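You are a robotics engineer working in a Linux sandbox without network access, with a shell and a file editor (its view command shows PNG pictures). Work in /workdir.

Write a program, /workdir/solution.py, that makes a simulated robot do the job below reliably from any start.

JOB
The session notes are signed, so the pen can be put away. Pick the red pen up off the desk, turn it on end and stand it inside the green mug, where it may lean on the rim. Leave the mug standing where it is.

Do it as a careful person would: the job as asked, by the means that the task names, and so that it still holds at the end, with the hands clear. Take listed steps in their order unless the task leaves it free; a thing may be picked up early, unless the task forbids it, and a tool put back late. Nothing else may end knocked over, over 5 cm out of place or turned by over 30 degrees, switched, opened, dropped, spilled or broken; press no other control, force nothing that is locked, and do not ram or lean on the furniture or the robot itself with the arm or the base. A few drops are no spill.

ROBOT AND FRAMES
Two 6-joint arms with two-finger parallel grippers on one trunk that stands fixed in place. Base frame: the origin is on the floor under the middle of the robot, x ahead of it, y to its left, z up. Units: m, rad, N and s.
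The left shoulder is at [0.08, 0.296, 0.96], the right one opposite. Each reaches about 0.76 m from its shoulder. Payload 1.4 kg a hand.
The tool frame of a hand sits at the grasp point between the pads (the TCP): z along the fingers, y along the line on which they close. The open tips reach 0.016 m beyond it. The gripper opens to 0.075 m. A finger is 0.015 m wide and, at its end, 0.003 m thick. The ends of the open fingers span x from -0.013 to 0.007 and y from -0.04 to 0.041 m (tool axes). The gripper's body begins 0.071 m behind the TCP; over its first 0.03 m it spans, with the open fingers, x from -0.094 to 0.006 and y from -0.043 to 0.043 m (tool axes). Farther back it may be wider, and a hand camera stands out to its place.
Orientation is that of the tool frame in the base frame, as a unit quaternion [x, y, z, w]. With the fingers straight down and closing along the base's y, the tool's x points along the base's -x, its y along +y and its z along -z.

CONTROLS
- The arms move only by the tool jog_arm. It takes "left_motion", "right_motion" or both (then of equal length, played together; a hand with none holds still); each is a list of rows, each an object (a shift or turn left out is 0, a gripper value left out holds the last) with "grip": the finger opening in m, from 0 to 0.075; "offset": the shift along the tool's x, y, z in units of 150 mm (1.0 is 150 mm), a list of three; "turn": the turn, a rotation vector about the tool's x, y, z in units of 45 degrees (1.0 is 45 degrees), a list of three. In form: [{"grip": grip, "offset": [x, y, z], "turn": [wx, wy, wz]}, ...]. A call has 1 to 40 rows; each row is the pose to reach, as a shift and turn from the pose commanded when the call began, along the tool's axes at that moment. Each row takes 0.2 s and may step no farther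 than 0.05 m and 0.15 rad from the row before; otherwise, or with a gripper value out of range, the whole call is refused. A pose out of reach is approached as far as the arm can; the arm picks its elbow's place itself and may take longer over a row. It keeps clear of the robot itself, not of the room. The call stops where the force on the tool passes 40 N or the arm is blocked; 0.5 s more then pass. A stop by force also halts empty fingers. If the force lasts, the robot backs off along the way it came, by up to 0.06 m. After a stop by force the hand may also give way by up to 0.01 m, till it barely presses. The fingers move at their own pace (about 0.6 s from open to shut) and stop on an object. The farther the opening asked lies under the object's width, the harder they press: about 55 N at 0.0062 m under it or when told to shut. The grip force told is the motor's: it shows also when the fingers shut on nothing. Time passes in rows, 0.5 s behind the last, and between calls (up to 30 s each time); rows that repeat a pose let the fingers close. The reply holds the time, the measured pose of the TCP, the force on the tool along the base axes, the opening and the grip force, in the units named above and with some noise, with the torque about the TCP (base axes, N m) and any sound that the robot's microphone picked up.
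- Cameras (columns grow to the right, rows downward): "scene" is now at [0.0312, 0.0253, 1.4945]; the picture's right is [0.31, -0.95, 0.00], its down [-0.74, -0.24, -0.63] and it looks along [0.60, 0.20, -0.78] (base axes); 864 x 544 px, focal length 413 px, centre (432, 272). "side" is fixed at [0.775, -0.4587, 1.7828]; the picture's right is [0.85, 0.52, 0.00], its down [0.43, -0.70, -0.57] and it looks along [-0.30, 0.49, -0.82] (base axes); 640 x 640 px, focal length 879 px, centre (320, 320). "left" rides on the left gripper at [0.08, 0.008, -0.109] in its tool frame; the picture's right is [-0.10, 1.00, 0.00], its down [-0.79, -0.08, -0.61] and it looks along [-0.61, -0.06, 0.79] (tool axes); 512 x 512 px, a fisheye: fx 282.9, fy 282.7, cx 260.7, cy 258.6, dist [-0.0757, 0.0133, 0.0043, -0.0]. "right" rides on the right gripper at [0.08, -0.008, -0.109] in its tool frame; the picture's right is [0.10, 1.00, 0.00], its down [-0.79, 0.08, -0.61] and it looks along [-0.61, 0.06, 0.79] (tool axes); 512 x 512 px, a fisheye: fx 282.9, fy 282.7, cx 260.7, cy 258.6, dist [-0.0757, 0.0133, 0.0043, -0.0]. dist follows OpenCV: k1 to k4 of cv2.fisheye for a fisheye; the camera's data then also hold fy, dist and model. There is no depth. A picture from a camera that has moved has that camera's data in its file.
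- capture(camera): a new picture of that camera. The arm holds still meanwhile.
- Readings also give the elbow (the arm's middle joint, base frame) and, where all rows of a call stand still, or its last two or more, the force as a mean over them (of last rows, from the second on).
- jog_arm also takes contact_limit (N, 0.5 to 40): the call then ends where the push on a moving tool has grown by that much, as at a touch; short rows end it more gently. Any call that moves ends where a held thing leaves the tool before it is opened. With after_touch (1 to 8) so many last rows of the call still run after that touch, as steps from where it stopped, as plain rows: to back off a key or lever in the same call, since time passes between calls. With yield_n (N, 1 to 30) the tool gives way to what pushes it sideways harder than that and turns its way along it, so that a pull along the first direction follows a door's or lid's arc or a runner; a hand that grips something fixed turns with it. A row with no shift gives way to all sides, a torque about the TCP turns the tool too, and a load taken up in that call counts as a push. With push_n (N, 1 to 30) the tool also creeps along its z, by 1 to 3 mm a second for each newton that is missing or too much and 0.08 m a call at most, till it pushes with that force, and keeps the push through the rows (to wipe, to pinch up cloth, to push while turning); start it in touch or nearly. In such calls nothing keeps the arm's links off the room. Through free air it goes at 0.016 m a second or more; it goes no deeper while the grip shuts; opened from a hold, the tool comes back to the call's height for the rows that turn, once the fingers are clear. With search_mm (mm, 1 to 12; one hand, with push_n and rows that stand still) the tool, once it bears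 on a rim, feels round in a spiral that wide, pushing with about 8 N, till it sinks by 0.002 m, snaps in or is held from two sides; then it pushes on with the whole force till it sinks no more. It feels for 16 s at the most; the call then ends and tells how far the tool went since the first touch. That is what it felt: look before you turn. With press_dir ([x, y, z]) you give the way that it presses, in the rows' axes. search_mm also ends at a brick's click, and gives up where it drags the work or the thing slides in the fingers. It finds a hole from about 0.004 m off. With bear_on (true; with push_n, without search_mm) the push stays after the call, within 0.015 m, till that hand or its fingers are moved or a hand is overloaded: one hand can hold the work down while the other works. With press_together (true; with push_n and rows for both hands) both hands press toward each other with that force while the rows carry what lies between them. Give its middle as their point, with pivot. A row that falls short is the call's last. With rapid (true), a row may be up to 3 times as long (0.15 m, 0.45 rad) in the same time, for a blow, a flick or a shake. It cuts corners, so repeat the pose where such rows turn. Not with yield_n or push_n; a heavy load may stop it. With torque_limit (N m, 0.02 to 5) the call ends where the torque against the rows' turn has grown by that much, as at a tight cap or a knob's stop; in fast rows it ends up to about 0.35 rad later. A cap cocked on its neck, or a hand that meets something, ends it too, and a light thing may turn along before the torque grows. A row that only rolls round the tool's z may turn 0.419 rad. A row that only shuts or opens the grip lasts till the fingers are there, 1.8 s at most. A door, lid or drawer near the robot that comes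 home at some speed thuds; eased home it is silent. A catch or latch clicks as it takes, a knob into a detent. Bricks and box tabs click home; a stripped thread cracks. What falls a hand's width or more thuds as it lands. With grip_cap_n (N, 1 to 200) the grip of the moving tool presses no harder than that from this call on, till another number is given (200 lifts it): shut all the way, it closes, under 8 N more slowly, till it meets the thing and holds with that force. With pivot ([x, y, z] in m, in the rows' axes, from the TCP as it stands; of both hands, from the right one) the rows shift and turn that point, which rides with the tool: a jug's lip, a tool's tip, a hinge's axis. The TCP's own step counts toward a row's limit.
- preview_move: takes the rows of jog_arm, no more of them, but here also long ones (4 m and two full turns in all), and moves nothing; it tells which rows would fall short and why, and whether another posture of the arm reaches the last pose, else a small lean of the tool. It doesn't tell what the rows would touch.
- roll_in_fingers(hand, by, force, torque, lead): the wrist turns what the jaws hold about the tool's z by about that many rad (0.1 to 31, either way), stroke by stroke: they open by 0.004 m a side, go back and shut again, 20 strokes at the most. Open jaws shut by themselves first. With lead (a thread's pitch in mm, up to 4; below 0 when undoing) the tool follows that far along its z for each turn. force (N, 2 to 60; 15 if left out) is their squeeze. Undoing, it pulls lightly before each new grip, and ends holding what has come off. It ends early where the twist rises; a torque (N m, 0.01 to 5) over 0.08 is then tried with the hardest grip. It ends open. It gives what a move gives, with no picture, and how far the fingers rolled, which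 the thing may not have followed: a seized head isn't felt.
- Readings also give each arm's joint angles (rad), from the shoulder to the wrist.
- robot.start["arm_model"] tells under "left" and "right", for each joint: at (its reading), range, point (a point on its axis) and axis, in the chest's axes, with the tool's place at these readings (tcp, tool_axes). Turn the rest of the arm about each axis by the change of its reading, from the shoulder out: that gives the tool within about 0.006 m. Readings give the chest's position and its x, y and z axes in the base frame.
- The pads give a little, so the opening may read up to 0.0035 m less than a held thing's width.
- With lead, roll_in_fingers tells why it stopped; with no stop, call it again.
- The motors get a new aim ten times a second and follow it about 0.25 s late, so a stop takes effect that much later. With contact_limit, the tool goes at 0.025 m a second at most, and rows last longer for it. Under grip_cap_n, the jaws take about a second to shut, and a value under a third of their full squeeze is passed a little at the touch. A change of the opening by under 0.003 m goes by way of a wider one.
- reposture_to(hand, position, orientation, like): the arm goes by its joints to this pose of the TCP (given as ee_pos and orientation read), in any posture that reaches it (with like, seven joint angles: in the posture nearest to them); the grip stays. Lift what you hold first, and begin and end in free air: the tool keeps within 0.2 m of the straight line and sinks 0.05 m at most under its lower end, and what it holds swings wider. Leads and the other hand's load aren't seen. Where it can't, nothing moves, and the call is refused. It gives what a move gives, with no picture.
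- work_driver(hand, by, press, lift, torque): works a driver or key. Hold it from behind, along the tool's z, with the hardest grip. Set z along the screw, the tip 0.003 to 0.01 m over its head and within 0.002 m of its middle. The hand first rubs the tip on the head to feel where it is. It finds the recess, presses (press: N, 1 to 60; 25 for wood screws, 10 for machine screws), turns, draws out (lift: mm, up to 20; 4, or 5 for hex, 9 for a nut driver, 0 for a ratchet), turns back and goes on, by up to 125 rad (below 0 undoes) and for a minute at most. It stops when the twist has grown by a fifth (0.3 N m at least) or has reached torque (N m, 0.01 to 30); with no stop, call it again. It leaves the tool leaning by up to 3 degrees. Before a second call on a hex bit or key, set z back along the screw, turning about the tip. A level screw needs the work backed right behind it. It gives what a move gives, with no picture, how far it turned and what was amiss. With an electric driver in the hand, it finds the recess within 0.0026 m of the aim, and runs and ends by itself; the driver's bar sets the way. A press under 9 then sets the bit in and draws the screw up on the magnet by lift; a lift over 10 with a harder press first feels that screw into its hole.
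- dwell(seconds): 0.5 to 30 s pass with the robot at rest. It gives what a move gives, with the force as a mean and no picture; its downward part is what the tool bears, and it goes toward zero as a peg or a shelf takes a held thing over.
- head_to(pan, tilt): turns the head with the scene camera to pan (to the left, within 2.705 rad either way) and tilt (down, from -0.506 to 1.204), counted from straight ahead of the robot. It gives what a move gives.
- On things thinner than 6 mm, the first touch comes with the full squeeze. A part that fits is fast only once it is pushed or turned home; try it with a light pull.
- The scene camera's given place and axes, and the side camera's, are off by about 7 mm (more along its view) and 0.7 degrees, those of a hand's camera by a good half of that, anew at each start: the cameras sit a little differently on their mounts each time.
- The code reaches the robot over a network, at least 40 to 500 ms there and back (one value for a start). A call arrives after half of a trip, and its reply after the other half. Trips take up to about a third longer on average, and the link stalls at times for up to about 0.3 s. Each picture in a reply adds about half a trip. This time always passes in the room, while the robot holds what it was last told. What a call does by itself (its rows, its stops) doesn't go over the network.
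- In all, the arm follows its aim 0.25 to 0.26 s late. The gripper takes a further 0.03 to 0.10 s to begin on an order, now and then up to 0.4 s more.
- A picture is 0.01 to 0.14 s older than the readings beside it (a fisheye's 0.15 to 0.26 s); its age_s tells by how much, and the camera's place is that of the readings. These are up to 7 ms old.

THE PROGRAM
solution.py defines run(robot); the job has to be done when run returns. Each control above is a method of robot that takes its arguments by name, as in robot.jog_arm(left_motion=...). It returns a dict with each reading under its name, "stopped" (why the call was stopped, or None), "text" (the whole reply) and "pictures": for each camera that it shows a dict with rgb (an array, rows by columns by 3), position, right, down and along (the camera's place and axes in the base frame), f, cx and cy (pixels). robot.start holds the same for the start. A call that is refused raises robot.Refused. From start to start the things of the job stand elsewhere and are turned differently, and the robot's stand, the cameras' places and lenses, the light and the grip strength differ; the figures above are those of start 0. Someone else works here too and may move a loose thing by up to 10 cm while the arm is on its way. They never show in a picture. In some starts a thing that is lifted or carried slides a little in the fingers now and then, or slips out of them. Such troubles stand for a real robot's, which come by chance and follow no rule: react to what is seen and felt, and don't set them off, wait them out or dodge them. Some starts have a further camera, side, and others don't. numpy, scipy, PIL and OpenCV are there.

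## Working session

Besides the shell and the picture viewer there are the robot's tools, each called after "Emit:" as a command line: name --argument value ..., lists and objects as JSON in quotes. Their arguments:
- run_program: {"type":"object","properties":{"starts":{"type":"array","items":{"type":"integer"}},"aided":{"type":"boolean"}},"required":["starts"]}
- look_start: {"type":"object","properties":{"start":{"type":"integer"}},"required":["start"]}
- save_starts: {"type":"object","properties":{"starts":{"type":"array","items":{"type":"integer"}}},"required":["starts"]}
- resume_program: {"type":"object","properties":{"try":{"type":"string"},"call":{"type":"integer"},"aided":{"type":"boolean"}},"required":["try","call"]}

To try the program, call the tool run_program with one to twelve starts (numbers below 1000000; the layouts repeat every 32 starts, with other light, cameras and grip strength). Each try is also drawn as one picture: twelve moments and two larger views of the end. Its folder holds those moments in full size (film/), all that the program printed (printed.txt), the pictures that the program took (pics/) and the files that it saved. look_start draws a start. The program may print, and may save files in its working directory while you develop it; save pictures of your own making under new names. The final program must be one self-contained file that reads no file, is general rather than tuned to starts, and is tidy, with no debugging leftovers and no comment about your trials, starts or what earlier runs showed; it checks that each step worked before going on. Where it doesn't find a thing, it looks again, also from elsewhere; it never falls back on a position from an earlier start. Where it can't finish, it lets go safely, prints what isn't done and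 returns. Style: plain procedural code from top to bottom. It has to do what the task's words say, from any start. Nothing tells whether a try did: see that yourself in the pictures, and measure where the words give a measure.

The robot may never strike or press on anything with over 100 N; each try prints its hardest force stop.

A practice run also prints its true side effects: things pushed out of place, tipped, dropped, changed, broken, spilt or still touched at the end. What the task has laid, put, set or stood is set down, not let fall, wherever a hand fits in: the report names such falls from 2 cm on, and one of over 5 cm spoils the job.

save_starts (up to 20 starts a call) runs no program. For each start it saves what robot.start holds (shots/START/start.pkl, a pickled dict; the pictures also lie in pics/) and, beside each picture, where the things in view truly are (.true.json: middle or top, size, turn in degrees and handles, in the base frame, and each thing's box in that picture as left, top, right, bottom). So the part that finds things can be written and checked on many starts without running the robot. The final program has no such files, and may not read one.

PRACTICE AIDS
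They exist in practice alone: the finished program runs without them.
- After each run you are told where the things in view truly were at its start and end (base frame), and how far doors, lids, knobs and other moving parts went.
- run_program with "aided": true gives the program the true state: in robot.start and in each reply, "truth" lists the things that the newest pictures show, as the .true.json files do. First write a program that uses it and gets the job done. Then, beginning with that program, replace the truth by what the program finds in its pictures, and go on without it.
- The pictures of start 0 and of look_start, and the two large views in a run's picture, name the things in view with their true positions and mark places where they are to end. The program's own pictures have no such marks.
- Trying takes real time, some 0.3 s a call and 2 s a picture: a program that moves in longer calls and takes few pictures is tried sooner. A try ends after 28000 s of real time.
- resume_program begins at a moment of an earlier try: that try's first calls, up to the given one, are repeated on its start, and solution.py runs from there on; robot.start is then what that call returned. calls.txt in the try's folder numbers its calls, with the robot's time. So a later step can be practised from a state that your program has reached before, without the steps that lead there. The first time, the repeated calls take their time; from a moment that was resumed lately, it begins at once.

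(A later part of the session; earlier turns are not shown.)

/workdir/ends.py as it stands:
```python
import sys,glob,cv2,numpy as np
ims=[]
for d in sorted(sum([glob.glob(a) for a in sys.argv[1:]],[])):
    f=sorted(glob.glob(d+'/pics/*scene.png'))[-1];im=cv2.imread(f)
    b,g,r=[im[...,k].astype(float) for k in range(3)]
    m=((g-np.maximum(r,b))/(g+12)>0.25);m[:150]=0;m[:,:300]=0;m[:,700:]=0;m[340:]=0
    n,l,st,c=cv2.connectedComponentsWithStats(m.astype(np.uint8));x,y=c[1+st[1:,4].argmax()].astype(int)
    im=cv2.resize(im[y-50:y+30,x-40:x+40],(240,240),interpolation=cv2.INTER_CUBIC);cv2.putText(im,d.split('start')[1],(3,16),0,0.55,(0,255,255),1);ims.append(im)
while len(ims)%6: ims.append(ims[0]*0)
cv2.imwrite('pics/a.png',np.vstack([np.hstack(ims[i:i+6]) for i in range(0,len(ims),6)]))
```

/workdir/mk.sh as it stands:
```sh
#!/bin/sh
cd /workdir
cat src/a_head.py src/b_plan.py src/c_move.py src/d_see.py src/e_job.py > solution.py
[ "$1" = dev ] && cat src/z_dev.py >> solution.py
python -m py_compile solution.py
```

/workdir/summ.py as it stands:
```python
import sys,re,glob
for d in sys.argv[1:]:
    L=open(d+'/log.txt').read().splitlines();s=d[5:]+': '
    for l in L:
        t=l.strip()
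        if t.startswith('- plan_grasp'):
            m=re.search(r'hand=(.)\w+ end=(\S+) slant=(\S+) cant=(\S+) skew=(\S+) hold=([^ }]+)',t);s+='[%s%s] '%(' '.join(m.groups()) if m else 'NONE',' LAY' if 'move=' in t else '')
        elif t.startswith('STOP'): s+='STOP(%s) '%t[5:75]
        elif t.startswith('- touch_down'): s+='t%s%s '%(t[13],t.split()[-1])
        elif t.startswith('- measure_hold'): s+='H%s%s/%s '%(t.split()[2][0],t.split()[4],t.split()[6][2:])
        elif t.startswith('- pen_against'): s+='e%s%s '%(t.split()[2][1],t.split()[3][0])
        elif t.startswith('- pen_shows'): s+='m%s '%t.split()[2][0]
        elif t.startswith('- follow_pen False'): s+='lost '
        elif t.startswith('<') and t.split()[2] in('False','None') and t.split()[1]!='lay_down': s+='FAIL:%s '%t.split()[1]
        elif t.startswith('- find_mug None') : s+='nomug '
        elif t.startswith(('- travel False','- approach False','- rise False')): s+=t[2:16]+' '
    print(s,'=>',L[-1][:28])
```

Emit:
run_program --starts '[157,154,93,90,95,77,73,75]' --aided true

```text
start 157: the program ran to its end; ended at 145 s after 119 calls; force stops 0; side effects: none; picture: runs/026_start157/film.png
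truly, at the start (base frame, m): pen middle [0.546, 0.012, 0.765], turned -160.0 degrees; sticky notes middle [0.45, 0.36, 0.765], turned -78.0 degrees; mug middle [0.616, -0.187, 0.807], turned -174.0 degrees
truly, at the end (base frame, m): pen middle [0.623, -0.179, 0.826], turned 121.0 degrees; mug top [0.633, -0.184, 0.767], turned -177.0 degrees; sticky notes middle [0.45, 0.36, 0.765], turned -78.0 degrees; headphone lead middle [0.535, 0.542, 0.765]; headphone plug middle [0.652, 0.36, 0.767], turned -90.0 degrees
truly, parts that move: control key slides from 0 (shut) to 1 (open) mm: -0 at the start, -0 to -0 on the way, -0 at the end; fn key slides from 0 (shut) to 1 (open) mm: -0 at the start, -0 to -0 on the way, -0 at the end; shift key slides from 0 (shut) to 1 (open) mm: -0 at the start, -0 to -0 on the way, -0 at the end; caps key slides from 0 (shut) to 1 (open) mm: -0 at the start, -0 to -0 on the way, -0 at the end; space bar slides from 0 (shut) to 1 (open) mm: -0 at the start, -0 to -0 on the way, -0 at the end; tab key slides from 0 (shut) to 1 (open) mm: -0 at the start, -0 to -0 on the way, -0 at the end; escape key slides from 0 (shut) to 1 (open) mm: -0 at the start, -0 to -0 on the way, -0 at the end; second alt key slides from 0 (shut) to 1 (open) mm: -0 at the start, -0 to -0 on the way, -0 at the end
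The pen stands in the mug. rounds 2

start 154: the program ran to its end; ended at 223 s after 152 calls; force stops 0; side effects: none; picture: runs/026_start154/film.png
truly, at the start (base frame, m): pen middle [0.514, 0.034, 0.765], turned 37.0 degrees; mug top [0.68, -0.188, 0.767], turned 175.0 degrees; sticky notes middle [0.45, 0.31, 0.765], turned -78.0 degrees; mug middle [0.662, -0.186, 0.807], turned 175.0 degrees; headphone plug middle [0.652, 0.31, 0.767], turned -90.0 degrees
truly, at the end (base frame, m): pen middle [0.702, -0.198, 0.835], turned 127.0 degrees; sticky notes middle [0.45, 0.31, 0.765], turned -78.0 degrees; headphone lead middle [0.535, 0.492, 0.765]; headphone plug middle [0.652, 0.31, 0.767], turned -90.0 degrees
truly, parts that move: control key slides from 0 (shut) to 1 (open) mm: -0 at the start, -0 to -0 on the way, -0 at the end; fn key slides from 0 (shut) to 1 (open) mm: -0 at the start, -0 to -0 on the way, -0 at the end; alt key slides from 0 (shut) to 1 (open) mm: -0 at the start, -0 to -0 on the way, -0 at the end; shift key slides from 0 (shut) to 1 (open) mm: -0 at the start, -0 to -0 on the way, -0 at the end; letter z key slides from 0 (shut) to 1 (open) mm: -0 at the start, -0 to -0 on the way, -0 at the end; letter x key slides from 0 (shut) to 1 (open) mm: -0 at the start, -0 to -0 on the way, -0 at the end; caps key slides from 0 (shut) to 1 (open) mm: -0 at the start, -0 to -0 on the way, -0 at the end; letter c key slides from 0 (shut) to 1 (open) mm: -0 at the start, -0 to -0 on the way, -0 at the end
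The pen stands in the mug. rounds 3

start 93: the program ran to its end; ended at 145 s after 102 calls; force stops 0; side effects: none; picture: runs/026_start93/film.png
truly, at the start (base frame, m): pen middle [0.546, 0.012, 0.765], turned -160.0 degrees; mug top [0.634, -0.185, 0.767], turned -174.0 degrees; sticky notes middle [0.45, 0.36, 0.765], turned -78.0 degrees; headphone lead middle [0.535, 0.542, 0.765]; mug middle [0.616, -0.187, 0.807], turned -174.0 degrees; headphone plug middle [0.652, 0.36, 0.767], turned -90.0 degrees
truly, at the end (base frame, m): pen middle [0.616, -0.188, 0.831], turned -166.0 degrees; mug top [0.634, -0.185, 0.767], turned -174.0 degrees; sticky notes middle [0.45, 0.36, 0.765], turned -78.0 degrees; headphone lead middle [0.535, 0.542, 0.765]; headphone plug middle [0.652, 0.36, 0.767], turned -90.0 degrees
truly, parts that move: control key slides from 0 (shut) to 1 (open) mm: -0 at the start, -0 to -0 on the way, -0 at the end; fn key slides from 0 (shut) to 1 (open) mm: -0 at the start, -0 to -0 on the way, -0 at the end; alt key slides from 0 (shut) to 1 (open) mm: -0 at the start, -0 to -0 on the way, -0 at the end; shift key slides from 0 (shut) to 1 (open) mm: -0 at the start, -0 to -0 on the way, -0 at the end; letter z key slides from 0 (shut) to 1 (open) mm: -0 at the start, -0 to -0 on the way, -0 at the end; letter x key slides from 0 (shut) to 1 (open) mm: -0 at the start, -0 to -0 on the way, -0 at the end; caps key slides from 0 (shut) to 1 (open) mm: -0 at the start, -0 to -0 on the way, -0 at the end; letter c key slides from 0 (shut) to 1 (open) mm: -0 at the start, -0 to -0 on the way, -0 at the end
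The pen stands in the mug. rounds 2

start 90: the program ran to its end; ended at 153 s after 114 calls; force stops 0; side effects: none; picture: runs/026_start90/film.png
truly, at the start (base frame, m): pen middle [0.514, 0.034, 0.765], turned 37.0 degrees; mug top [0.68, -0.188, 0.767], turned 175.0 degrees; sticky notes middle [0.45, 0.31, 0.765], turned -78.0 degrees; headphone lead middle [0.535, 0.492, 0.765]; mug middle [0.662, -0.186, 0.807], turned 175.0 degrees; headphone plug middle [0.652, 0.31, 0.767], turned -90.0 degrees
truly, at the end (base frame, m): pen middle [0.704, -0.193, 0.836], turned 147.0 degrees; mug top [0.68, -0.188, 0.767], turned 175.0 degrees; sticky notes middle [0.45, 0.31, 0.765], turned -78.0 degrees; headphone lead middle [0.535, 0.492, 0.765]; headphone plug middle [0.652, 0.31, 0.767], turned -90.0 degrees
truly, parts that move: control key slides from 0 (shut) to 1 (open) mm: -0 at the start, -0 to -0 on the way, -0 at the end; fn key slides from 0 (shut) to 1 (open) mm: -0 at the start, -0 to -0 on the way, -0 at the end; alt key slides from 0 (shut) to 1 (open) mm: -0 at the start, -0 to -0 on the way, -0 at the end; shift key slides from 0 (shut) to 1 (open) mm: -0 at the start, -0 to -0 on the way, -0 at the end; letter z key slides from 0 (shut) to 1 (open) mm: -0 at the start, -0 to -0 on the way, -0 at the end; caps key slides from 0 (shut) to 1 (open) mm: -0 at the start, -0 to -0 on the way, -0 at the end; tab key slides from 0 (shut) to 1 (open) mm: -0 at the start, -0 to -0 on the way, -0 at the end; space bar slides from 0 (shut) to 1 (open) mm: -0 at the start, -0 to -0 on the way, -0 at the end
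The pen stands in the mug. rounds 3

start 95: the program ran to its end; ended at 167 s after 114 calls; force stops 0; side effects: none; picture: runs/026_start95/film.png
truly, at the start (base frame, m): pen middle [0.607, 0.026, 0.765], turned -26.0 degrees; mug top [0.611, -0.113, 0.767], turned -179.0 degrees; mug middle [0.593, -0.113, 0.807], turned -179.0 degrees; sticky notes middle [0.45, 0.36, 0.765], turned -78.0 degrees
truly, at the end (base frame, m): pen middle [0.611, -0.121, 0.826], turned 117.0 degrees; mug top [0.611, -0.113, 0.767], turned -179.0 degrees; sticky notes middle [0.45, 0.36, 0.765], turned -78.0 degrees; headphone lead middle [0.535, 0.542, 0.765]; headphone plug middle [0.652, 0.36, 0.767], turned -90.0 degrees
truly, parts that move: control key slides from 0 (shut) to 1 (open) mm: -0 at the start, -0 to -0 on the way, -0 at the end; fn key slides from 0 (shut) to 1 (open) mm: -0 at the start, -0 to -0 on the way, -0 at the end; shift key slides from 0 (shut) to 1 (open) mm: -0 at the start, -0 to -0 on the way, -0 at the end; alt key slides from 0 (shut) to 1 (open) mm: -0 at the start, -0 to -0 on the way, -0 at the end; caps key slides from 0 (shut) to 1 (open) mm: -0 at the start, -0 to -0 on the way, -0 at the end; letter z key slides from 0 (shut) to 1 (open) mm: -0 at the start, -0 to -0 on the way, -0 at the end; letter x key slides from 0 (shut) to 1 (open) mm: -0 at the start, -0 to -0 on the way, -0 at the end; letter a key slides from 0 (shut) to 1 (open) mm: -0 at the start, -0 to -0 on the way, -0 at the end
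The pen stands in the mug. rounds 3

start 77: the program ran to its end; ended at 123 s after 103 calls; force stops 0; side effects: none; picture: runs/026_start77/film.png
truly, at the start (base frame, m): pen middle [0.512, 0.156, 0.765], turned -130.0 degrees; mug top [0.652, -0.214, 0.767], turned -44.0 degrees; sticky notes middle [0.45, 0.36, 0.765], turned -78.0 degrees; headphone lead middle [0.535, 0.542, 0.765]; mug middle [0.665, -0.227, 0.807], turned -44.0 degrees; headphone plug middle [0.652, 0.36, 0.767], turned -90.0 degrees
truly, at the end (base frame, m): pen middle [0.633, -0.216, 0.832], turned -171.0 degrees; mug top [0.652, -0.214, 0.767], turned -44.0 degrees; sticky notes middle [0.45, 0.36, 0.765], turned -78.0 degrees; headphone lead middle [0.535, 0.542, 0.765]; headphone plug middle [0.652, 0.36, 0.767], turned -90.0 degrees
truly, parts that move: control key slides from 0 (shut) to 1 (open) mm: -0 at the start, -0 to -0 on the way, -0 at the end; fn key slides from 0 (shut) to 1 (open) mm: -0 at the start, -0 to -0 on the way, -0 at the end; shift key slides from 0 (shut) to 1 (open) mm: -0 at the start, -0 to -0 on the way, -0 at the end; caps key slides from 0 (shut) to 1 (open) mm: -0 at the start, -0 to -0 on the way, -0 at the end; alt key slides from 0 (shut) to 1 (open) mm: -0 at the start, -0 to -0 on the way, -0 at the end; letter z key slides from 0 (shut) to 1 (open) mm: -0 at the start, -0 to -0 on the way, -0 at the end; tab key slides from 0 (shut) to 1 (open) mm: -0 at the start, -0 to -0 on the way, -0 at the end; letter a key slides from 0 (shut) to 1 (open) mm: -0 at the start, -0 to -0 on the way, -0 at the end
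The pen stands in the mug. rounds 2

start 73: the program ran to its end; ended at 73 s after 58 calls; force stops 0; side effects: none; picture: runs/026_start73/film.png
truly, at the start (base frame, m): pen middle [0.425, 0.158, 0.765], turned 93.0 degrees; mug middle [0.606, -0.14, 0.807], turned 173.0 degrees; sticky notes middle [0.4, 0.41, 0.765], turned -78.0 degrees; headphone plug middle [0.602, 0.41, 0.767], turned -90.0 degrees
truly, at the end (base frame, m): pen middle [0.608, -0.132, 0.831], turned 132.0 degrees; mug top [0.624, -0.142, 0.767], turned 173.0 degrees; sticky notes middle [0.4, 0.41, 0.765], turned -78.0 degrees; headphone lead middle [0.485, 0.592, 0.765]; headphone plug middle [0.602, 0.41, 0.767], turned -90.0 degrees
truly, parts that move: control key slides from 0 (shut) to 1 (open) mm: -0 at the start, -0 to -0 on the way, -0 at the end; fn key slides from 0 (shut) to 1 (open) mm: -0 at the start, -0 to -0 on the way, -0 at the end; shift key slides from 0 (shut) to 1 (open) mm: -0 at the start, -0 to -0 on the way, -0 at the end; caps key slides from 0 (shut) to 1 (open) mm: -0 at the start, -0 to -0 on the way, -0 at the end; alt key slides from 0 (shut) to 1 (open) mm: -0 at the start, -0 to -0 on the way, -0 at the end; letter z key slides from 0 (shut) to 1 (open) mm: -0 at the start, -0 to -0 on the way, -0 at the end; tab key slides from 0 (shut) to 1 (open) mm: -0 at the start, -0 to -0 on the way, -0 at the end; letter a key slides from 0 (shut) to 1 (open) mm: -0 at the start, -0 to -0 on the way, -0 at the end
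The pen stands in the mug. rounds 1

start 75: the program ran to its end; ended at 100 s after 66 calls; force stops 0; side effects: none; picture: runs/026_start75/film.png
truly, at the start (base frame, m): pen middle [0.484, -0.034, 0.765], turned 72.0 degrees; mug top [0.59, -0.185, 0.767], turned -155.0 degrees; mug middle [0.574, -0.193, 0.807], turned -155.0 degrees; sticky notes middle [0.45, 0.36, 0.765], turned -78.0 degrees
truly, at the end (base frame, m): pen middle [0.582, -0.179, 0.825], turned 128.0 degrees; mug top [0.59, -0.185, 0.767], turned -155.0 degrees; sticky notes middle [0.45, 0.36, 0.765], turned -78.0 degrees; headphone lead middle [0.535, 0.542, 0.765]; headphone plug middle [0.652, 0.36, 0.767], turned -90.0 degrees; mug middle [0.574, -0.193, 0.807], turned -155.0 degrees
truly, parts that move: control key slides from 0 (shut) to 1 (open) mm: -0 at the start, -0 to -0 on the way, -0 at the end; fn key slides from 0 (shut) to 1 (open) mm: -0 at the start, -0 to -0 on the way, -0 at the end; alt key slides from 0 (shut) to 1 (open) mm: -0 at the start, -0 to -0 on the way, -0 at the end; shift key slides from 0 (shut) to 1 (open) mm: -0 at the start, -0 to -0 on the way, -0 at the end; letter z key slides from 0 (shut) to 1 (open) mm: -0 at the start, -0 to -0 on the way, -0 at the end; caps key slides from 0 (shut) to 1 (open) mm: -0 at the start, -0 to -0 on the way, -0 at the end; tab key slides from 0 (shut) to 1 (open) mm: -0 at the start, -0 to -0 on the way, -0 at the end; space bar slides from 0 (shut) to 1 (open) mm: -0 at the start, -0 to -0 on the way, -0 at the end
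The pen stands in the mug. rounds 1
```

```bash
cd /workdir && python summ.py runs/026* | cut -c1-600
```

```text
026_start154: [r 1 65 0 0 0.04 LAY] tT-0.2 tT-0.2 tT-6.7 mF [r 1 -64 0 0 0.043] tT2.7 tT-0.5 HT-64/112 STOP(right stopped in row 1 (right hand): the held thing left the tool; the) approach False rise False rig mF [r 1 -64 0 0 0.043] tT3.0 tT-0.8 HT-64/112 HT-64/109 HT-64/109 eTN eTT tT-0.8 mT  => The pen stands in the mug.
026_start157: [l -1 -70 0 12 0.043] tT-9.1 tT0.0 HT-70/113 STOP(left stopped in row 3 (left hand): the held thing left the tool; the c) approach False rise False lef mF [l -1 -70 0 0 0.043] tT-5.7 tT-1.4 tT-0.2 HT-70/112 HT-70/110 HT-70/111 eTN eNT tT-9.3 mT  => The pen stands in the mug.
026_start73: [l -1 -70 0 0 0.043] nomug tT8.8 tT-0.9 HT-70/115 HT-70/112 HT-70/114 eTN eTT tT-2.3 mT  => The pen stands in the mug.
026_start75: [l -1 -70 -6 0 0.043] tT1.6 tT-0.2 HT-70/111 HT-70/108 HT-70/109 eTN eTT tT-0.9 mT  => The pen stands in the mug.
026_start77: [l 1 77 -6 15 0 LAY] tT4.9 tT-0.5 tT4.9 mF [r -1 -58 6 0 0.043] nomug tT7.5 tT-0.5 HT-58/115 HT-58/113 HT-58/113 eTN eTT tT-2.2 mT  => The pen stands in the mug.
026_start90: [r 1 65 6 0 0.04 LAY] lost FAIL:pinch_pen [r 1 51 0 0 0 LAY] tT3.6 tT-0.4 tT-4.5 mF [r 1 -70 0 0 0.043] tT6.6 tT-0.5 HT-70/111 HT-70/113 HT-70/113 eTN eTT tT2.0 mT  => The pen stands in the mug.
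026_start93: [r -1 65 6 0 0.04 LAY] tT0.7 tT-0.2 tT-0.7 mF [r -1 -70 0 0 0.043] nomug tT5.4 tT-0.2 HT-70/110 HT-70/107 HT-70/108 eTN eTT tT-5.1 mT  => The pen stands in the mug.
026_start95: [l 1 57 0 0 0.04 LAY] lost FAIL:pinch_pen [l 1 77 0 0 0.04 LAY] nomug tT3.8 tT-0.7 tT3.6 mF [l 1 -70 0 0 0.043] nomug tT5.1 tT-0.3 HT-70/118 HT-70/117 HT-70/117 eTN eTT tT-1.5 mT  => The pen stands in the mug.
```

```bash
cd /workdir && sed -n '/> stand_in_mug/,$p' runs/026_start157/log.txt | cut -c1-190; ls runs/026_start157/*.pkl | tail -8
```

```text
 > stand_in_mug
   > face_mug
     - travel True left at [ 0.557 -0.111  0.988] aim [ 2. -0. 11.] F [2.5, -2.7, -0.7] w 0.0084
     LOOK 14 left  TRUE pen [0.551, -0.131, 0.971] yaw 89.0 tilt 98 z [0.9, 1.042] mug [ 0.635 -0.185]
     - find_mug {place=[ 0.634 -0.163  0.736] handles=1} 
     - marks_in_hand [0.05  0.101] 
     - measure_hold True slant -70 length 0.110 span 0.0520
   < face_mug R 
   > hover_over_mug
     LOOK 15 left  TRUE pen [0.61, -0.155, 0.952] yaw 118.0 tilt 109 z [0.883, 1.021] mug [ 0.635 -0.185]
     - fit_mug ([ 0.632 -0.158  0.736] (0.004085 0.868) (2.052e-07 0.001154)) 
     - marks_in_hand [0.05  0.102] 
     - measure_hold True slant -70 length 0.111 span 0.0520
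   < hover_over_mug True 
   > enter_mug
     LOOK 16 left  TRUE pen [0.613, -0.158, 0.911] yaw 119.0 tilt 109 z [0.842, 0.98] mug [ 0.635 -0.185]
     - fit_mug ([ 0.638 -0.172  0.736] (0.9503 0.8642) (0.002637 0.0006379)) 
     - pen_against_mug (True None) 
     LOOK 17 left  TRUE pen [0.619, -0.17, 0.886] yaw 119.0 tilt 109 z [0.816, 0.955] mug [ 0.635 -0.185]
     - fit_mug ([ 0.641 -0.177  0.736] (0.9507 0.6507) (0.004544 1.501e-05)) 
     - pen_against_mug (None True) 
   < enter_mug True 
   - touch_down True left at [ 0.626 -0.159  0.842] aim [-3. -0. -9.] F [0.2, -0.4, -0.5] w 0.0084 off [ 2. -1.] above nominal -9.3
   - set_grip None left at [ 0.625 -0.16   0.844] aim [ -2.   1. -11.] F [1.0, -1.0, -0.8] w 0.0342
   - rise True left at [ 0.624 -0.159  0.91 ] aim [ 1. -1. 12.] F [5.0, -4.0, -2.5] w 0.0342
 < stand_in_mug True 
 > survey
   LOOK 18 scene  TRUE pen [0.623, -0.179, 0.826] yaw 121.0 tilt 125 z [0.764, 0.887] mug [ 0.633 -0.184]
   - find_mug {place=[ 0.648 -0.187  0.76 ] handles=2} 
   - find_pen None 
   - pen_shows_in_mouth True 
 < survey in the mug 
The pen stands in the mug.
runs/026_start157/c011_left_pinch_pen.pkl
runs/026_start157/c012_left_pinch_pen.pkl
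runs/026_start157/c013_left_x.pkl
runs/026_start157/c014_left_face_mug.pkl
runs/026_start157/c015_left_hover_over_mug.pkl
runs/026_start157/c016_left_enter_mug.pkl
runs/026_start157/c017_left_enter_mug.pkl
runs/026_start157/c018_scene_survey.pkl
```

```bash
cd /workdir && ./mk.sh && cp solution.py final_v2.py && cp -r src src_v5 && awk 'length>120' solution.py; grep -n "truth\|pickle\|open(\|_D\[" solution.py; python - <<'E'
import ast,re
src=open('/workdir/solution.py').read();t=ast.parse(src)
names=[n.name for n in t.body if isinstance(n,ast.FunctionDef)]
for n in t.body:
    if isinstance(n,ast.Assign):
        for x in ast.walk(n.targets[0]):
            if isinstance(x,ast.Name): names.append(x.id)
print('unused:',[n for n in names if len(re.findall(r'\b%s\b'%n,src))<2])
import builtins
defined=set(names)|set(dir(builtins))|{'itertools','cv2','np','least_squares','minimize','Rotation','Slerp','expit'}
for f in t.body:
    if isinstance(f,ast.FunctionDef):
        loc={x.id for x in ast.walk(f) if isinstance(x,ast.Name) and isinstance(x.ctx,ast.Store)}|{x.arg for x in ast.walk(f) if isinstance(x,ast.arg)}|{x.name for x in ast.walk(f) if isinstance(x,ast.FunctionDef)}
        bad={x.id for x in ast.walk(f) if isinstance(x,ast.Name)}-loc-defined
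        if bad: print(f.name,bad)
E
sed -n '/^def pinch_pen/,$p' solution.py
```

```text
unused: []
def pinch_pen(job, grasp):
    """Pinch the pen with the finger ends on the desk. Returns whether it is held."""
    hand = grasp["hand"]
    if not straddle_pen(job, grasp):
        return False
    set_grip(job, hand, 0.018)
    touch_down(job, hand, tool_pose(job, hand)[0], keep=0.002 + 0.006 * abs(np.sin(grasp["cant"])))
    set_grip(job, hand, 0.0)
    return holds_pen(job, hand)


def pen_outline(grasp):
    return along_pen(grasp["slant"], grasp["hold"] + np.linspace(-PEN_HALF - 0.01, PEN_HALF + 0.01, 9))


def lay_down(job, grasp):
    """Lay the held pen where the grasp says or else back, or as near to that as is clear of the mug, and let go."""
    hand, pen = grasp["hand"], job["pen"]
    if "move" in grasp:
        grasp, pen = dict(grasp, skew=0.0), dict(place=pen["place"] + grasp["move"], way=grasp["new_way"])
    shifts = np.array([far * heading(a) for far in (0.0, 0.04, 0.08, 0.12) for a in np.radians(np.arange(-90, 91, 45))])
    spots = dict(place=pen["place"] + shifts, way=np.tile(pen["way"], (len(shifts), 1)))
    room = np.minimum(grasp_leeway(spots, job["mug"], grasp), 3 * (gap_to_mug(pen_points(spots), job["mug"]) - 0.01))
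    best = (np.minimum(room, 0.03) - 0.05 * np.linalg.norm(shifts, axis=1)).argmax()
    place, axes = grasp_pose(dict(pen, place=spots["place"][best]), grasp)
    travel(job, hand, (place + LIFT * UP, axes), pen_outline(grasp))
    if holds_pen(job, hand):
        approach(job, hand, (place + 0.022 * UP, axes))
        touch_down(job, hand, place, keep=0.0)
    set_grip(job, hand, OPENING)


def measure_hold(job, held, picture):
    """Bring the slant and the free length of the held pen up to date, as it may swivel and slide in the fingers. The
    first picture, with the pen still on the desk, tells the span of its marks. Returns whether it is held well."""
    pose, outer = tool_pose(job, held["hand"]), max(held["end"] * np.array(BARREL))
    marks = marks_in_hand(picture, pose, held["slant"], outer - held["end"] * BAND)
    if marks is None:
        return False
    slants = np.radians(np.arange(-90, -15))
    band, end = marks_at_slants(picture, pose, held["slant"], marks, slants).T
    best = abs(end - band - held.setdefault("span", marks[1] - marks[0])).argmin()
    swivelled = abs(slants[best] - held["slant"]) > np.radians(7)
    held.update(slant=slants[best] if swivelled else held["slant"],
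                length=(end[best] if swivelled else marks[1]) + PEN_HALF - outer)
    return held["slant"] < np.radians(-30) and abs(held["length"] - PEN_HALF - HOLD) < 0.022


def face_mug(job, held):
    """Carry the pen, upright, to just short of the mug and measure the mug and the hold from there. Returns the
    hand's axes for going in, or None."""
    hand, nod = held["hand"], 0.0
    for _ in range(5):
        slant, length = held["slant"], held["length"]
        axes, free, _ = best_insertion(hand, job["mug"], slant, length)
        if free < -0.05 or not travel(job, hand, viewing_pose(job["mug"], axes, slant, length, nod), pen_outline(held)):
            break
        picture = look(job, hand)
        close_up = find_mug(picture, loose=True)
        mug = close_up or find_mug(look(job, "scene"))
        if not measure_hold(job, held, picture):
            break
        if mug and np.linalg.norm((mug["place"] - job["mug"]["place"])[:2]) > 0.035:
            job["mug"] = mug
        elif not close_up:
            nod += 0.1
        else:
            job["mug"] = dict(job["mug"], place=mug["place"])
            if held["slant"] == slant:
                return axes
    return None


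def hover_over_mug(job, held, axes):
    """Bring the pen over the mug's mouth. Returns whether the mug and the hold are still as they were measured."""
    hand, slant = held["hand"], held["slant"]
    if not approach(job, hand, (insertion_place(job["mug"], axes, slant, held["length"], -HOVER), axes)):
        return False
    picture = look(job, hand)
    foot, shows, areas = fit_mug(picture, job["mug"]["place"], loose=False)
    moved = areas[1] > 0.001 and (shows[1] < 0.35 or np.linalg.norm(foot - job["mug"]["place"]) > 0.027)
    return measure_hold(job, held, picture) and held["slant"] == slant and not moved


def enter_mug(job, held, axes):
    """Lower the pen into the mug in stages, checking each by the hand's camera. Returns whether it is seen inside."""
    hand, slant, length = held["hand"], held["slant"], held["length"]
    for depth in (0.02, 0.045, 0.066):
        if not approach(job, hand, (insertion_place(job["mug"], axes, slant, length, depth), axes)):
            break
        picture = look(job, hand)
        foot, shows, _ = fit_mug(picture, job["mug"]["place"], loose=True)
        if shows[0] < 0.7 or np.linalg.norm((foot - job["mug"]["place"])[:2]) > 0.027:
            break
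        job["mug"] = dict(job["mug"], place=foot)
        crosses, vanishes = pen_against_mug(picture, tool_pose(job, hand), slant, length, job["mug"])
        if crosses is False or vanishes is False:
            break
        if vanishes and depth > 0.02:
            return True
    return False


def stand_in_mug(job, held):
    """Stand the held pen on the mug's floor, let go and draw the hand away. Returns whether that was done."""
    hand = held["hand"]
    for _ in range(3):
        axes = face_mug(job, held)
        if axes is None:
            break
        inside = hover_over_mug(job, held, axes) and enter_mug(job, held, axes)
        over, floor = (insertion_place(job["mug"], axes, held["slant"], held["length"], depth)
                       for depth in (-HOVER, MUG_DEPTH))
        if inside and approach(job, hand, (floor + 0.02 * UP, axes)):
            touch_down(job, hand, floor, keep=0.001)
            set_grip(job, hand, OPENING)
            rise(job, hand, 0.07)
            # From here on paths have to clear the pen that stands out of the mug.
            job.update(stood=True, mug=dict(job["mug"], place=job["mug"]["place"] + 0.05 * UP))
            return True
        rise(job, hand, max(over[2] - tool_pose(job, hand)[0][2], 0.0))
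        if not holds_pen(job, hand):
            break
    return False


def handle_pen(job):
    """One round with the pen on the desk: into the mug with it, or else lay it down so that the next round can."""
    grasp = hover_over_pen(job)
    if not grasp:
        return
    hand, held = grasp["hand"], dict(grasp)
    if pinch_pen(job, grasp):
        job["picked"] = True
        ready = "move" not in grasp and measure_hold(job, held, look(job, hand))
        if rise(job, hand, LIFT) and holds_pen(job, hand) and ready and stand_in_mug(job, held):
            return
    if holds_pen(job, hand):
        lay_down(job, grasp)
    else:
        set_grip(job, hand, OPENING)


def run(robot):
    job = dict(robot=robot, mug=UNSEEN_MUG, picked=False, stood=False, hands=HANDS, tolerance=0.045)
    job["now"] = robot.head_to(pan=0.0, tilt=0.95)
    job["aim"] = {hand: tool_pose(job, hand) for hand in HANDS}
    whereabouts = survey(job) or survey(job)
    for _ in range(ROUNDS):
        if whereabouts != "on the desk":
            break
        handle_pen(job)
        whereabouts = survey(job) or survey(job)
    if whereabouts == "in the mug":
        print("The pen stands in the mug.")
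    elif whereabouts == "on the desk":
        print("Not done: the pen still lies on the desk; it could not be got into the mug.")
    else:
        print("Not done: the pen or the mug could not be found, so the pen is not known to stand in the mug.")
```

Emit:
run_program --starts '[160,161,162,163,164,165,166,167,168,169,170]' --aided false

```text
start 160: the program ran to its end; ended at 83 s after 66 calls; force stops 0; side effects: none; picture: runs/027_start160/film.png
truly, at the start (base frame, m): pen middle [0.56, 0.171, 0.765], turned 109.0 degrees; mug top [0.66, 0.094, 0.767], turned -92.0 degrees; sticky notes middle [0.45, 0.41, 0.765], turned -78.0 degrees; mug middle [0.66, 0.076, 0.807], turned -92.0 degrees; headphone plug middle [0.652, 0.41, 0.767], turned -90.0 degrees
truly, at the end (base frame, m): pen middle [0.64, 0.097, 0.833], turned 159.0 degrees; mug top [0.66, 0.094, 0.767], turned -92.0 degrees; sticky notes middle [0.45, 0.41, 0.765], turned -78.0 degrees; headphone lead middle [0.535, 0.592, 0.765]; headphone plug middle [0.652, 0.41, 0.767], turned -90.0 degrees
truly, parts that move: control key slides from 0 (shut) to 1 (open) mm: -0 at the start, -0 to -0 on the way, -0 at the end; shift key slides from 0 (shut) to 1 (open) mm: -0 at the start, -0 to -0 on the way, -0 at the end; fn key slides from 0 (shut) to 1 (open) mm: -0 at the start, -0 to -0 on the way, -0 at the end; caps key slides from 0 (shut) to 1 (open) mm: -0 at the start, -0 to -0 on the way, -0 at the end; alt key slides from 0 (shut) to 1 (open) mm: -0 at the start, -0 to -0 on the way, -0 at the end; tab key slides from 0 (shut) to 1 (open) mm: -0 at the start, -0 to -0 on the way, -0 at the end; remote talk gain knob turns from 0 (shut) to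 270 (open) degrees: 135 at the start, 135 to 135 on the way, 135 at the end; remote talk button slides from 0 (shut) to 2 (open) mm: -0 at the start, -0 to -0 on the way, -0 at the end
The pen stands in the mug.

start 161: the program ran to its end; ended at 102 s after 84 calls; force stops 0; side effects: none; picture: runs/027_start161/film.png
truly, at the start (base frame, m): pen middle [0.494, -0.125, 0.765], turned -93.0 degrees; mug top [0.61, -0.258, 0.767], turned -105.0 degrees; mug middle [0.605, -0.275, 0.807], turned -105.0 degrees; sticky notes middle [0.5, 0.31, 0.765], turned -78.0 degrees
truly, at the end (base frame, m): pen middle [0.604, -0.252, 0.827], turned 154.0 degrees; mug top [0.61, -0.258, 0.767], turned -105.0 degrees; sticky notes middle [0.5, 0.31, 0.765], turned -78.0 degrees; headphone lead middle [0.585, 0.492, 0.765]; mug middle [0.605, -0.275, 0.807], turned -105.0 degrees
truly, parts that move: control key slides from 0 (shut) to 1 (open) mm: -0 at the start, -0 to -0 on the way, -0 at the end; shift key slides from 0 (shut) to 1 (open) mm: -0 at the start, -0 to -0 on the way, -0 at the end; space bar slides from 0 (shut) to 1 (open) mm: -0 at the start, -0 to -0 on the way, -0 at the end; caps key slides from 0 (shut) to 1 (open) mm: -0 at the start, -0 to -0 on the way, -0 at the end; tab key slides from 0 (shut) to 1 (open) mm: -0 at the start, -0 to -0 on the way, -0 at the end; fn key slides from 0 (shut) to 1 (open) mm: -0 at the start, -0 to -0 on the way, -0 at the end; alt key slides from 0 (shut) to 1 (open) mm: -0 at the start, -0 to -0 on the way, -0 at the end; letter z key slides from 0 (shut) to 1 (open) mm: -0 at the start, -0 to -0 on the way, -0 at the end
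The pen stands in the mug.

start 162: the program ran to its end; ended at 83 s after 64 calls; force stops 0; side effects: none; picture: runs/027_start162/film.png
truly, at the start (base frame, m): pen middle [0.488, 0.025, 0.765], turned -100.0 degrees; mug top [0.616, -0.12, 0.767], turned 5.0 degrees; sticky notes middle [0.4, 0.31, 0.765], turned -78.0 degrees; headphone lead middle [0.485, 0.492, 0.765]; mug middle [0.634, -0.119, 0.807], turned 5.0 degrees; headphone plug middle [0.602, 0.31, 0.767], turned -90.0 degrees; alt key middle [0.733, -0.149, 0.767], slid to -0.0 (shut 0.0, open 0.001); space bar middle [0.734, -0.224, 0.767], slid to -0.0 (shut 0.0, open 0.001); fn key middle [0.733, -0.126, 0.767], slid to -0.0 (shut 0.0, open 0.001); control key middle [0.733, -0.101, 0.767], slid to -0.0 (shut 0.0, open 0.001)
truly, at the end (base frame, m): pen middle [0.613, -0.113, 0.825], turned -48.0 degrees; mug top [0.616, -0.12, 0.767], turned 5.0 degrees; sticky notes middle [0.4, 0.31, 0.765], turned -78.0 degrees; headphone lead middle [0.485, 0.492, 0.765]; headphone plug middle [0.602, 0.31, 0.767], turned -90.0 degrees; wired headphones middle [0.717, 0.51, 0.794], turned -90.0 degrees
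truly, parts that move: alt key slides from 0 (shut) to 1 (open) mm: -0 at the start, -0 to -0 on the way, -0 at the end; space bar slides from 0 (shut) to 1 (open) mm: -0 at the start, -0 to -0 on the way, -0 at the end; fn key slides from 0 (shut) to 1 (open) mm: -0 at the start, -0 to -0 on the way, -0 at the end; control key slides from 0 (shut) to 1 (open) mm: -0 at the start, -0 to -0 on the way, -0 at the end; shift key slides from 0 (shut) to 1 (open) mm: -0 at the start, -0 to -0 on the way, -0 at the end; caps key slides from 0 (shut) to 1 (open) mm: -0 at the start, -0 to -0 on the way, -0 at the end; letter z key slides from 0 (shut) to 1 (open) mm: -0 at the start, -0 to -0 on the way, -0 at the end; tab key slides from 0 (shut) to 1 (open) mm: -0 at the start, -0 to -0 on the way, -0 at the end
The pen stands in the mug.

start 163: the program ran to its end; ended at 86 s after 57 calls; force stops 0; side effects: none; picture: runs/027_start163/film.png
truly, at the start (base frame, m): pen middle [0.492, 0.099, 0.765], turned -86.0 degrees; mug top [0.617, -0.022, 0.767], turned 25.0 degrees; sticky notes middle [0.4, 0.41, 0.765], turned -78.0 degrees; mug middle [0.633, -0.014, 0.807], turned 25.0 degrees; headphone plug middle [0.601, 0.41, 0.767], turned -90.0 degrees
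truly, at the end (base frame, m): pen middle [0.613, -0.03, 0.825], turned 65.0 degrees; mug top [0.617, -0.022, 0.767], turned 25.0 degrees; sticky notes middle [0.4, 0.41, 0.765], turned -78.0 degrees; headphone lead middle [0.485, 0.592, 0.765]; headphone plug middle [0.601, 0.41, 0.767], turned -90.0 degrees
truly, parts that move: control key slides from 0 (shut) to 1 (open) mm: -0 at the start, -0 to -0 on the way, -0 at the end; shift key slides from 0 (shut) to 1 (open) mm: -0 at the start, -0 to -0 on the way, -0 at the end; caps key slides from 0 (shut) to 1 (open) mm: -0 at the start, -0 to -0 on the way, -0 at the end; letter z key slides from 0 (shut) to 1 (open) mm: -0 at the start, -0 to -0 on the way, -0 at the end; letter a key slides from 0 (shut) to 1 (open) mm: -0 at the start, -0 to -0 on the way, -0 at the end; letter x key slides from 0 (shut) to 1 (open) mm: -0 at the start, -0 to -0 on the way, -0 at the end; tab key slides from 0 (shut) to 1 (open) mm: -0 at the start, -0 to -0 on the way, -0 at the end; letter s key slides from 0 (shut) to 1 (open) mm: -0 at the start, -0 to -0 on the way, -0 at the end
The pen stands in the mug.

start 164: the program ran to its end; ended at 91 s after 55 calls; force stops 0; side effects: none; picture: runs/027_start164/film.png
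truly, at the start (base frame, m): pen middle [0.399, -0.041, 0.765], turned -51.0 degrees; mug middle [0.595, -0.199, 0.807], turned 4.0 degrees; sticky notes middle [0.4, 0.31, 0.765], turned -78.0 degrees
truly, at the end (base frame, m): pen middle [0.57, -0.196, 0.826], turned -1.0 degrees; sticky notes middle [0.4, 0.31, 0.765], turned -78.0 degrees; headphone lead middle [0.485, 0.492, 0.765]; headphone plug middle [0.602, 0.31, 0.767], turned -90.0 degrees; mug middle [0.595, -0.199, 0.807], turned 4.0 degrees; wired headphones middle [0.717, 0.51, 0.794], turned -90.0 degrees
truly, parts that move: control key slides from 0 (shut) to 1 (open) mm: -0 at the start, -0 to -0 on the way, -0 at the end; fn key slides from 0 (shut) to 1 (open) mm: -0 at the start, -0 to -0 on the way, -0 at the end; alt key slides from 0 (shut) to 1 (open) mm: -0 at the start, -0 to -0 on the way, -0 at the end; shift key slides from 0 (shut) to 1 (open) mm: -0 at the start, -0 to -0 on the way, -0 at the end; letter z key slides from 0 (shut) to 1 (open) mm: -0 at the start, -0 to -0 on the way, -0 at the end; caps key slides from 0 (shut) to 1 (open) mm: -0 at the start, -0 to -0 on the way, -0 at the end; letter x key slides from 0 (shut) to 1 (open) mm: -0 at the start, -0 to -0 on the way, -0 at the end; letter a key slides from 0 (shut) to 1 (open) mm: -0 at the start, -0 to -0 on the way, -0 at the end
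The pen stands in the mug.

start 165: the program ran to its end; ended at 148 s after 112 calls; force stops 0; side effects: none; picture: runs/027_start165/film.png
truly, at the start (base frame, m): pen middle [0.5, 0.176, 0.765], turned 3.0 degrees; mug top [0.619, -0.168, 0.767], turned 72.0 degrees; sticky notes middle [0.4, 0.36, 0.765], turned -78.0 degrees; headphone lead middle [0.485, 0.542, 0.765]; headphone plug middle [0.602, 0.36, 0.767], turned -90.0 degrees; mug middle [0.624, -0.151, 0.807], turned 72.0 degrees
truly, at the end (base frame, m): pen middle [0.613, -0.163, 0.825], turned -30.0 degrees; mug top [0.619, -0.168, 0.767], turned 72.0 degrees; sticky notes middle [0.4, 0.36, 0.765], turned -78.0 degrees; headphone lead middle [0.485, 0.542, 0.765]; headphone plug middle [0.602, 0.36, 0.767], turned -90.0 degrees
truly, parts that move: control key slides from 0 (shut) to 1 (open) mm: -0 at the start, -0 to -0 on the way, -0 at the end; fn key slides from 0 (shut) to 1 (open) mm: -0 at the start, -0 to -0 on the way, -0 at the end; shift key slides from 0 (shut) to 1 (open) mm: -0 at the start, -0 to -0 on the way, -0 at the end; caps key slides from 0 (shut) to 1 (open) mm: -0 at the start, -0 to -0 on the way, -0 at the end; alt key slides from 0 (shut) to 1 (open) mm: -0 at the start, -0 to -0 on the way, -0 at the end; letter z key slides from 0 (shut) to 1 (open) mm: -0 at the start, -0 to -0 on the way, -0 at the end; tab key slides from 0 (shut) to 1 (open) mm: -0 at the start, -0 to -0 on the way, -0 at the end; letter a key slides from 0 (shut) to 1 (open) mm: -0 at the start, -0 to -0 on the way, -0 at the end
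The pen stands in the mug.

start 166: the program ran to its end; ended at 76 s after 62 calls; force stops 0; side effects: none; picture: runs/027_start166/film.png
truly, at the start (base frame, m): pen middle [0.574, 0.105, 0.765], turned -66.0 degrees; mug top [0.483, -0.093, 0.767], turned -169.0 degrees; mug middle [0.465, -0.096, 0.807], turned -169.0 degrees; sticky notes middle [0.45, 0.36, 0.765], turned -78.0 degrees
truly, at the end (base frame, m): pen middle [0.489, -0.071, 0.834], turned -115.0 degrees; mug top [0.483, -0.093, 0.767], turned -169.0 degrees; sticky notes middle [0.45, 0.36, 0.765], turned -78.0 degrees; headphone lead middle [0.535, 0.542, 0.765]; headphone plug middle [0.652, 0.36, 0.767], turned -90.0 degrees; mug middle [0.465, -0.096, 0.807], turned -169.0 degrees
truly, parts that move: control key slides from 0 (shut) to 1 (open) mm: -0 at the start, -0 to -0 on the way, -0 at the end; shift key slides from 0 (shut) to 1 (open) mm: -0 at the start, -0 to -0 on the way, -0 at the end; fn key slides from 0 (shut) to 1 (open) mm: -0 at the start, -0 to -0 on the way, -0 at the end; caps key slides from 0 (shut) to 1 (open) mm: -0 at the start, -0 to -0 on the way, -0 at the end; alt key slides from 0 (shut) to 1 (open) mm: -0 at the start, -0 to -0 on the way, -0 at the end; tab key slides from 0 (shut) to 1 (open) mm: -0 at the start, -0 to -0 on the way, -0 at the end; pitch bend wheel turns from 0 (shut) to 35 (open) degrees: -0 at the start, -0 to -0 on the way, -0 at the end; remote talk gain knob turns from 0 (shut) to 270 (open) degrees: 135 at the start, 135 to 135 on the way, 135 at the end
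The pen stands in the mug.

start 167: the program ran to its end; ended at 132 s after 95 calls; force stops 0; side effects: none; picture: runs/027_start167/film.png
truly, at the start (base frame, m): pen middle [0.539, 0.172, 0.765], turned 21.0 degrees; mug top [0.643, -0.112, 0.767], turned 125.0 degrees; sticky notes middle [0.5, 0.36, 0.765], turned -78.0 degrees; headphone lead middle [0.585, 0.542, 0.765]; mug middle [0.633, -0.097, 0.807], turned 125.0 degrees
truly, at the end (base frame, m): pen middle [0.638, -0.104, 0.826], turned -22.0 degrees; mug top [0.643, -0.112, 0.767], turned 125.0 degrees; sticky notes middle [0.5, 0.36, 0.765], turned -78.0 degrees; headphone lead middle [0.585, 0.542, 0.765]
truly, parts that move: control key slides from 0 (shut) to 1 (open) mm: -0 at the start, -0 to -0 on the way, -0 at the end; fn key slides from 0 (shut) to 1 (open) mm: -0 at the start, -0 to -0 on the way, -0 at the end; shift key slides from 0 (shut) to 1 (open) mm: -0 at the start, -0 to -0 on the way, -0 at the end; caps key slides from 0 (shut) to 1 (open) mm: -0 at the start, -0 to -0 on the way, -0 at the end; alt key slides from 0 (shut) to 1 (open) mm: -0 at the start, -0 to -0 on the way, -0 at the end; letter z key slides from 0 (shut) to 1 (open) mm: -0 at the start, -0 to -0 on the way, -0 at the end; tab key slides from 0 (shut) to 1 (open) mm: -0 at the start, -0 to -0 on the way, -0 at the end; letter a key slides from 0 (shut) to 1 (open) mm: -0 at the start, -0 to -0 on the way, -0 at the end
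The pen stands in the mug.

start 168: the program ran to its end; ended at 155 s after 99 calls; force stops 0; side effects: none; picture: runs/027_start168/film.png
truly, at the start (base frame, m): pen middle [0.515, 0.119, 0.765], turned -17.0 degrees; mug top [0.524, -0.134, 0.767], turned -128.0 degrees; sticky notes middle [0.45, 0.31, 0.765], turned -78.0 degrees; mug middle [0.513, -0.148, 0.807], turned -128.0 degrees; headphone plug middle [0.652, 0.31, 0.767], turned -90.0 degrees; headphone lead middle [0.535, 0.492, 0.765]
truly, at the end (base frame, m): pen middle [0.509, -0.15, 0.834], turned 46.0 degrees; mug top [0.524, -0.134, 0.767], turned -128.0 degrees; sticky notes middle [0.45, 0.31, 0.765], turned -78.0 degrees; headphone lead middle [0.535, 0.492, 0.765]; mug middle [0.513, -0.148, 0.807], turned -128.0 degrees; headphone plug middle [0.652, 0.31, 0.767], turned -90.0 degrees
truly, parts that move: control key slides from 0 (shut) to 1 (open) mm: -0 at the start, -0 to -0 on the way, -0 at the end; shift key slides from 0 (shut) to 1 (open) mm: -0 at the start, -0 to -0 on the way, -0 at the end; caps key slides from 0 (shut) to 1 (open) mm: -0 at the start, -0 to -0 on the way, -0 at the end; alt key slides from 0 (shut) to 1 (open) mm: -0 at the start, -0 to -0 on the way, -0 at the end; tab key slides from 0 (shut) to 1 (open) mm: -0 at the start, -0 to -0 on the way, -0 at the end; remote talk gain knob turns from 0 (shut) to 270 (open) degrees: 135 at the start, 135 to 135 on the way, 135 at the end; remote talk button slides from 0 (shut) to 2 (open) mm: -0 at the start, -0 to -0 on the way, -0 at the end; pitch bend wheel turns from 0 (shut) to 35 (open) degrees: -0 at the start, -0 to -0 on the way, -0 at the end
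The pen stands in the mug.

start 169: the program ran to its end; ended at 131 s after 109 calls; force stops 0; side effects: none; picture: runs/027_start169/film.png
truly, at the start (base frame, m): pen middle [0.425, 0.158, 0.765], turned 93.0 degrees; mug top [0.624, -0.142, 0.767], turned 173.0 degrees; sticky notes middle [0.4, 0.41, 0.765], turned -78.0 degrees; mug middle [0.606, -0.14, 0.807], turned 173.0 degrees; headphone plug middle [0.602, 0.41, 0.767], turned -90.0 degrees
truly, at the end (base frame, m): pen middle [0.615, -0.142, 0.826], turned -36.0 degrees; mug top [0.624, -0.142, 0.767], turned 173.0 degrees; sticky notes middle [0.4, 0.41, 0.765], turned -78.0 degrees; headphone lead middle [0.485, 0.592, 0.765]; headphone plug middle [0.602, 0.41, 0.767], turned -90.0 degrees
truly, parts that move: control key slides from 0 (shut) to 1 (open) mm: -0 at the start, -0 to -0 on the way, -0 at the end; fn key slides from 0 (shut) to 1 (open) mm: -0 at the start, -0 to -0 on the way, -0 at the end; shift key slides from 0 (shut) to 1 (open) mm: -0 at the start, -0 to -0 on the way, -0 at the end; alt key slides from 0 (shut) to 1 (open) mm: -0 at the start, -0 to -0 on the way, -0 at the end; caps key slides from 0 (shut) to 1 (open) mm: -0 at the start, -0 to -0 on the way, -0 at the end; letter z key slides from 0 (shut) to 1 (open) mm: -0 at the start, -0 to -0 on the way, -0 at the end; letter a key slides from 0 (shut) to 1 (open) mm: -0 at the start, -0 to -0 on the way, -0 at the end; tab key slides from 0 (shut) to 1 (open) mm: -0 at the start, -0 to -0 on the way, -0 at the end
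The pen stands in the mug.

start 170: the program ran to its end; ended at 135 s after 92 calls; force stops 0; side effects: none; picture: runs/027_start170/film.png
truly, at the start (base frame, m): pen middle [0.416, 0.128, 0.765], turned 39.0 degrees; mug top [0.617, 0.078, 0.767], turned -103.0 degrees; sticky notes middle [0.4, 0.41, 0.765], turned -78.0 degrees; mug middle [0.613, 0.06, 0.807], turned -103.0 degrees; headphone plug middle [0.602, 0.41, 0.767], turned -90.0 degrees
truly, at the end (base frame, m): pen middle [0.619, 0.087, 0.826], turned -63.0 degrees; mug top [0.617, 0.078, 0.767], turned -103.0 degrees; sticky notes middle [0.4, 0.41, 0.765], turned -78.0 degrees; headphone lead middle [0.485, 0.592, 0.765]; headphone plug middle [0.602, 0.41, 0.767], turned -90.0 degrees
truly, parts that move: control key slides from 0 (shut) to 1 (open) mm: -0 at the start, -0 to -0 on the way, -0 at the end; fn key slides from 0 (shut) to 1 (open) mm: -0 at the start, -0 to -0 on the way, -0 at the end; alt key slides from 0 (shut) to 1 (open) mm: -0 at the start, -0 to -0 on the way, -0 at the end; shift key slides from 0 (shut) to 1 (open) mm: -0 at the start, -0 to -0 on the way, -0 at the end; caps key slides from 0 (shut) to 1 (open) mm: -0 at the start, -0 to -0 on the way, -0 at the end; tab key slides from 0 (shut) to 1 (open) mm: -0 at the start, -0 to -0 on the way, -0 at the end; space bar slides from 0 (shut) to 1 (open) mm: -0 at the start, -0 to -0 on the way, -0 at the end; letter z key slides from 0 (shut) to 1 (open) mm: -0 at the start, -0 to -0 on the way, -0 at the end
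The pen stands in the mug.
```

```bash
cd /workdir && cmp solution.py final_v2.py && python ends.py 'runs/027*' && for d in runs/027*; do echo $d $(ls $d/pics/*.png | grep -v '/000_' | sed 's/.*_\([a-z]*\).png/\1/' | sed 's/scene/S/;s/side/D/;s/left/l/;s/right/r/' | tr -d '\n'); done
```

```text
runs/027_start160 SllSlllllllllS
runs/027_start161 SlllllSrrrrrrrrrrSD
runs/027_start162 SllSlllllllllS
runs/027_start163 SlllllllllS
runs/027_start164 SrrrrrrrrrrS
runs/027_start165 SllSllllSlllllllllS
runs/027_start166 SlllllllllS
runs/027_start167 SllllSlllllllllS
runs/027_start168 SllllSlllllllllS
runs/027_start169 SlllllSlllllSlllllllllS
runs/027_start170 SlllllSllSllllllllllS
```

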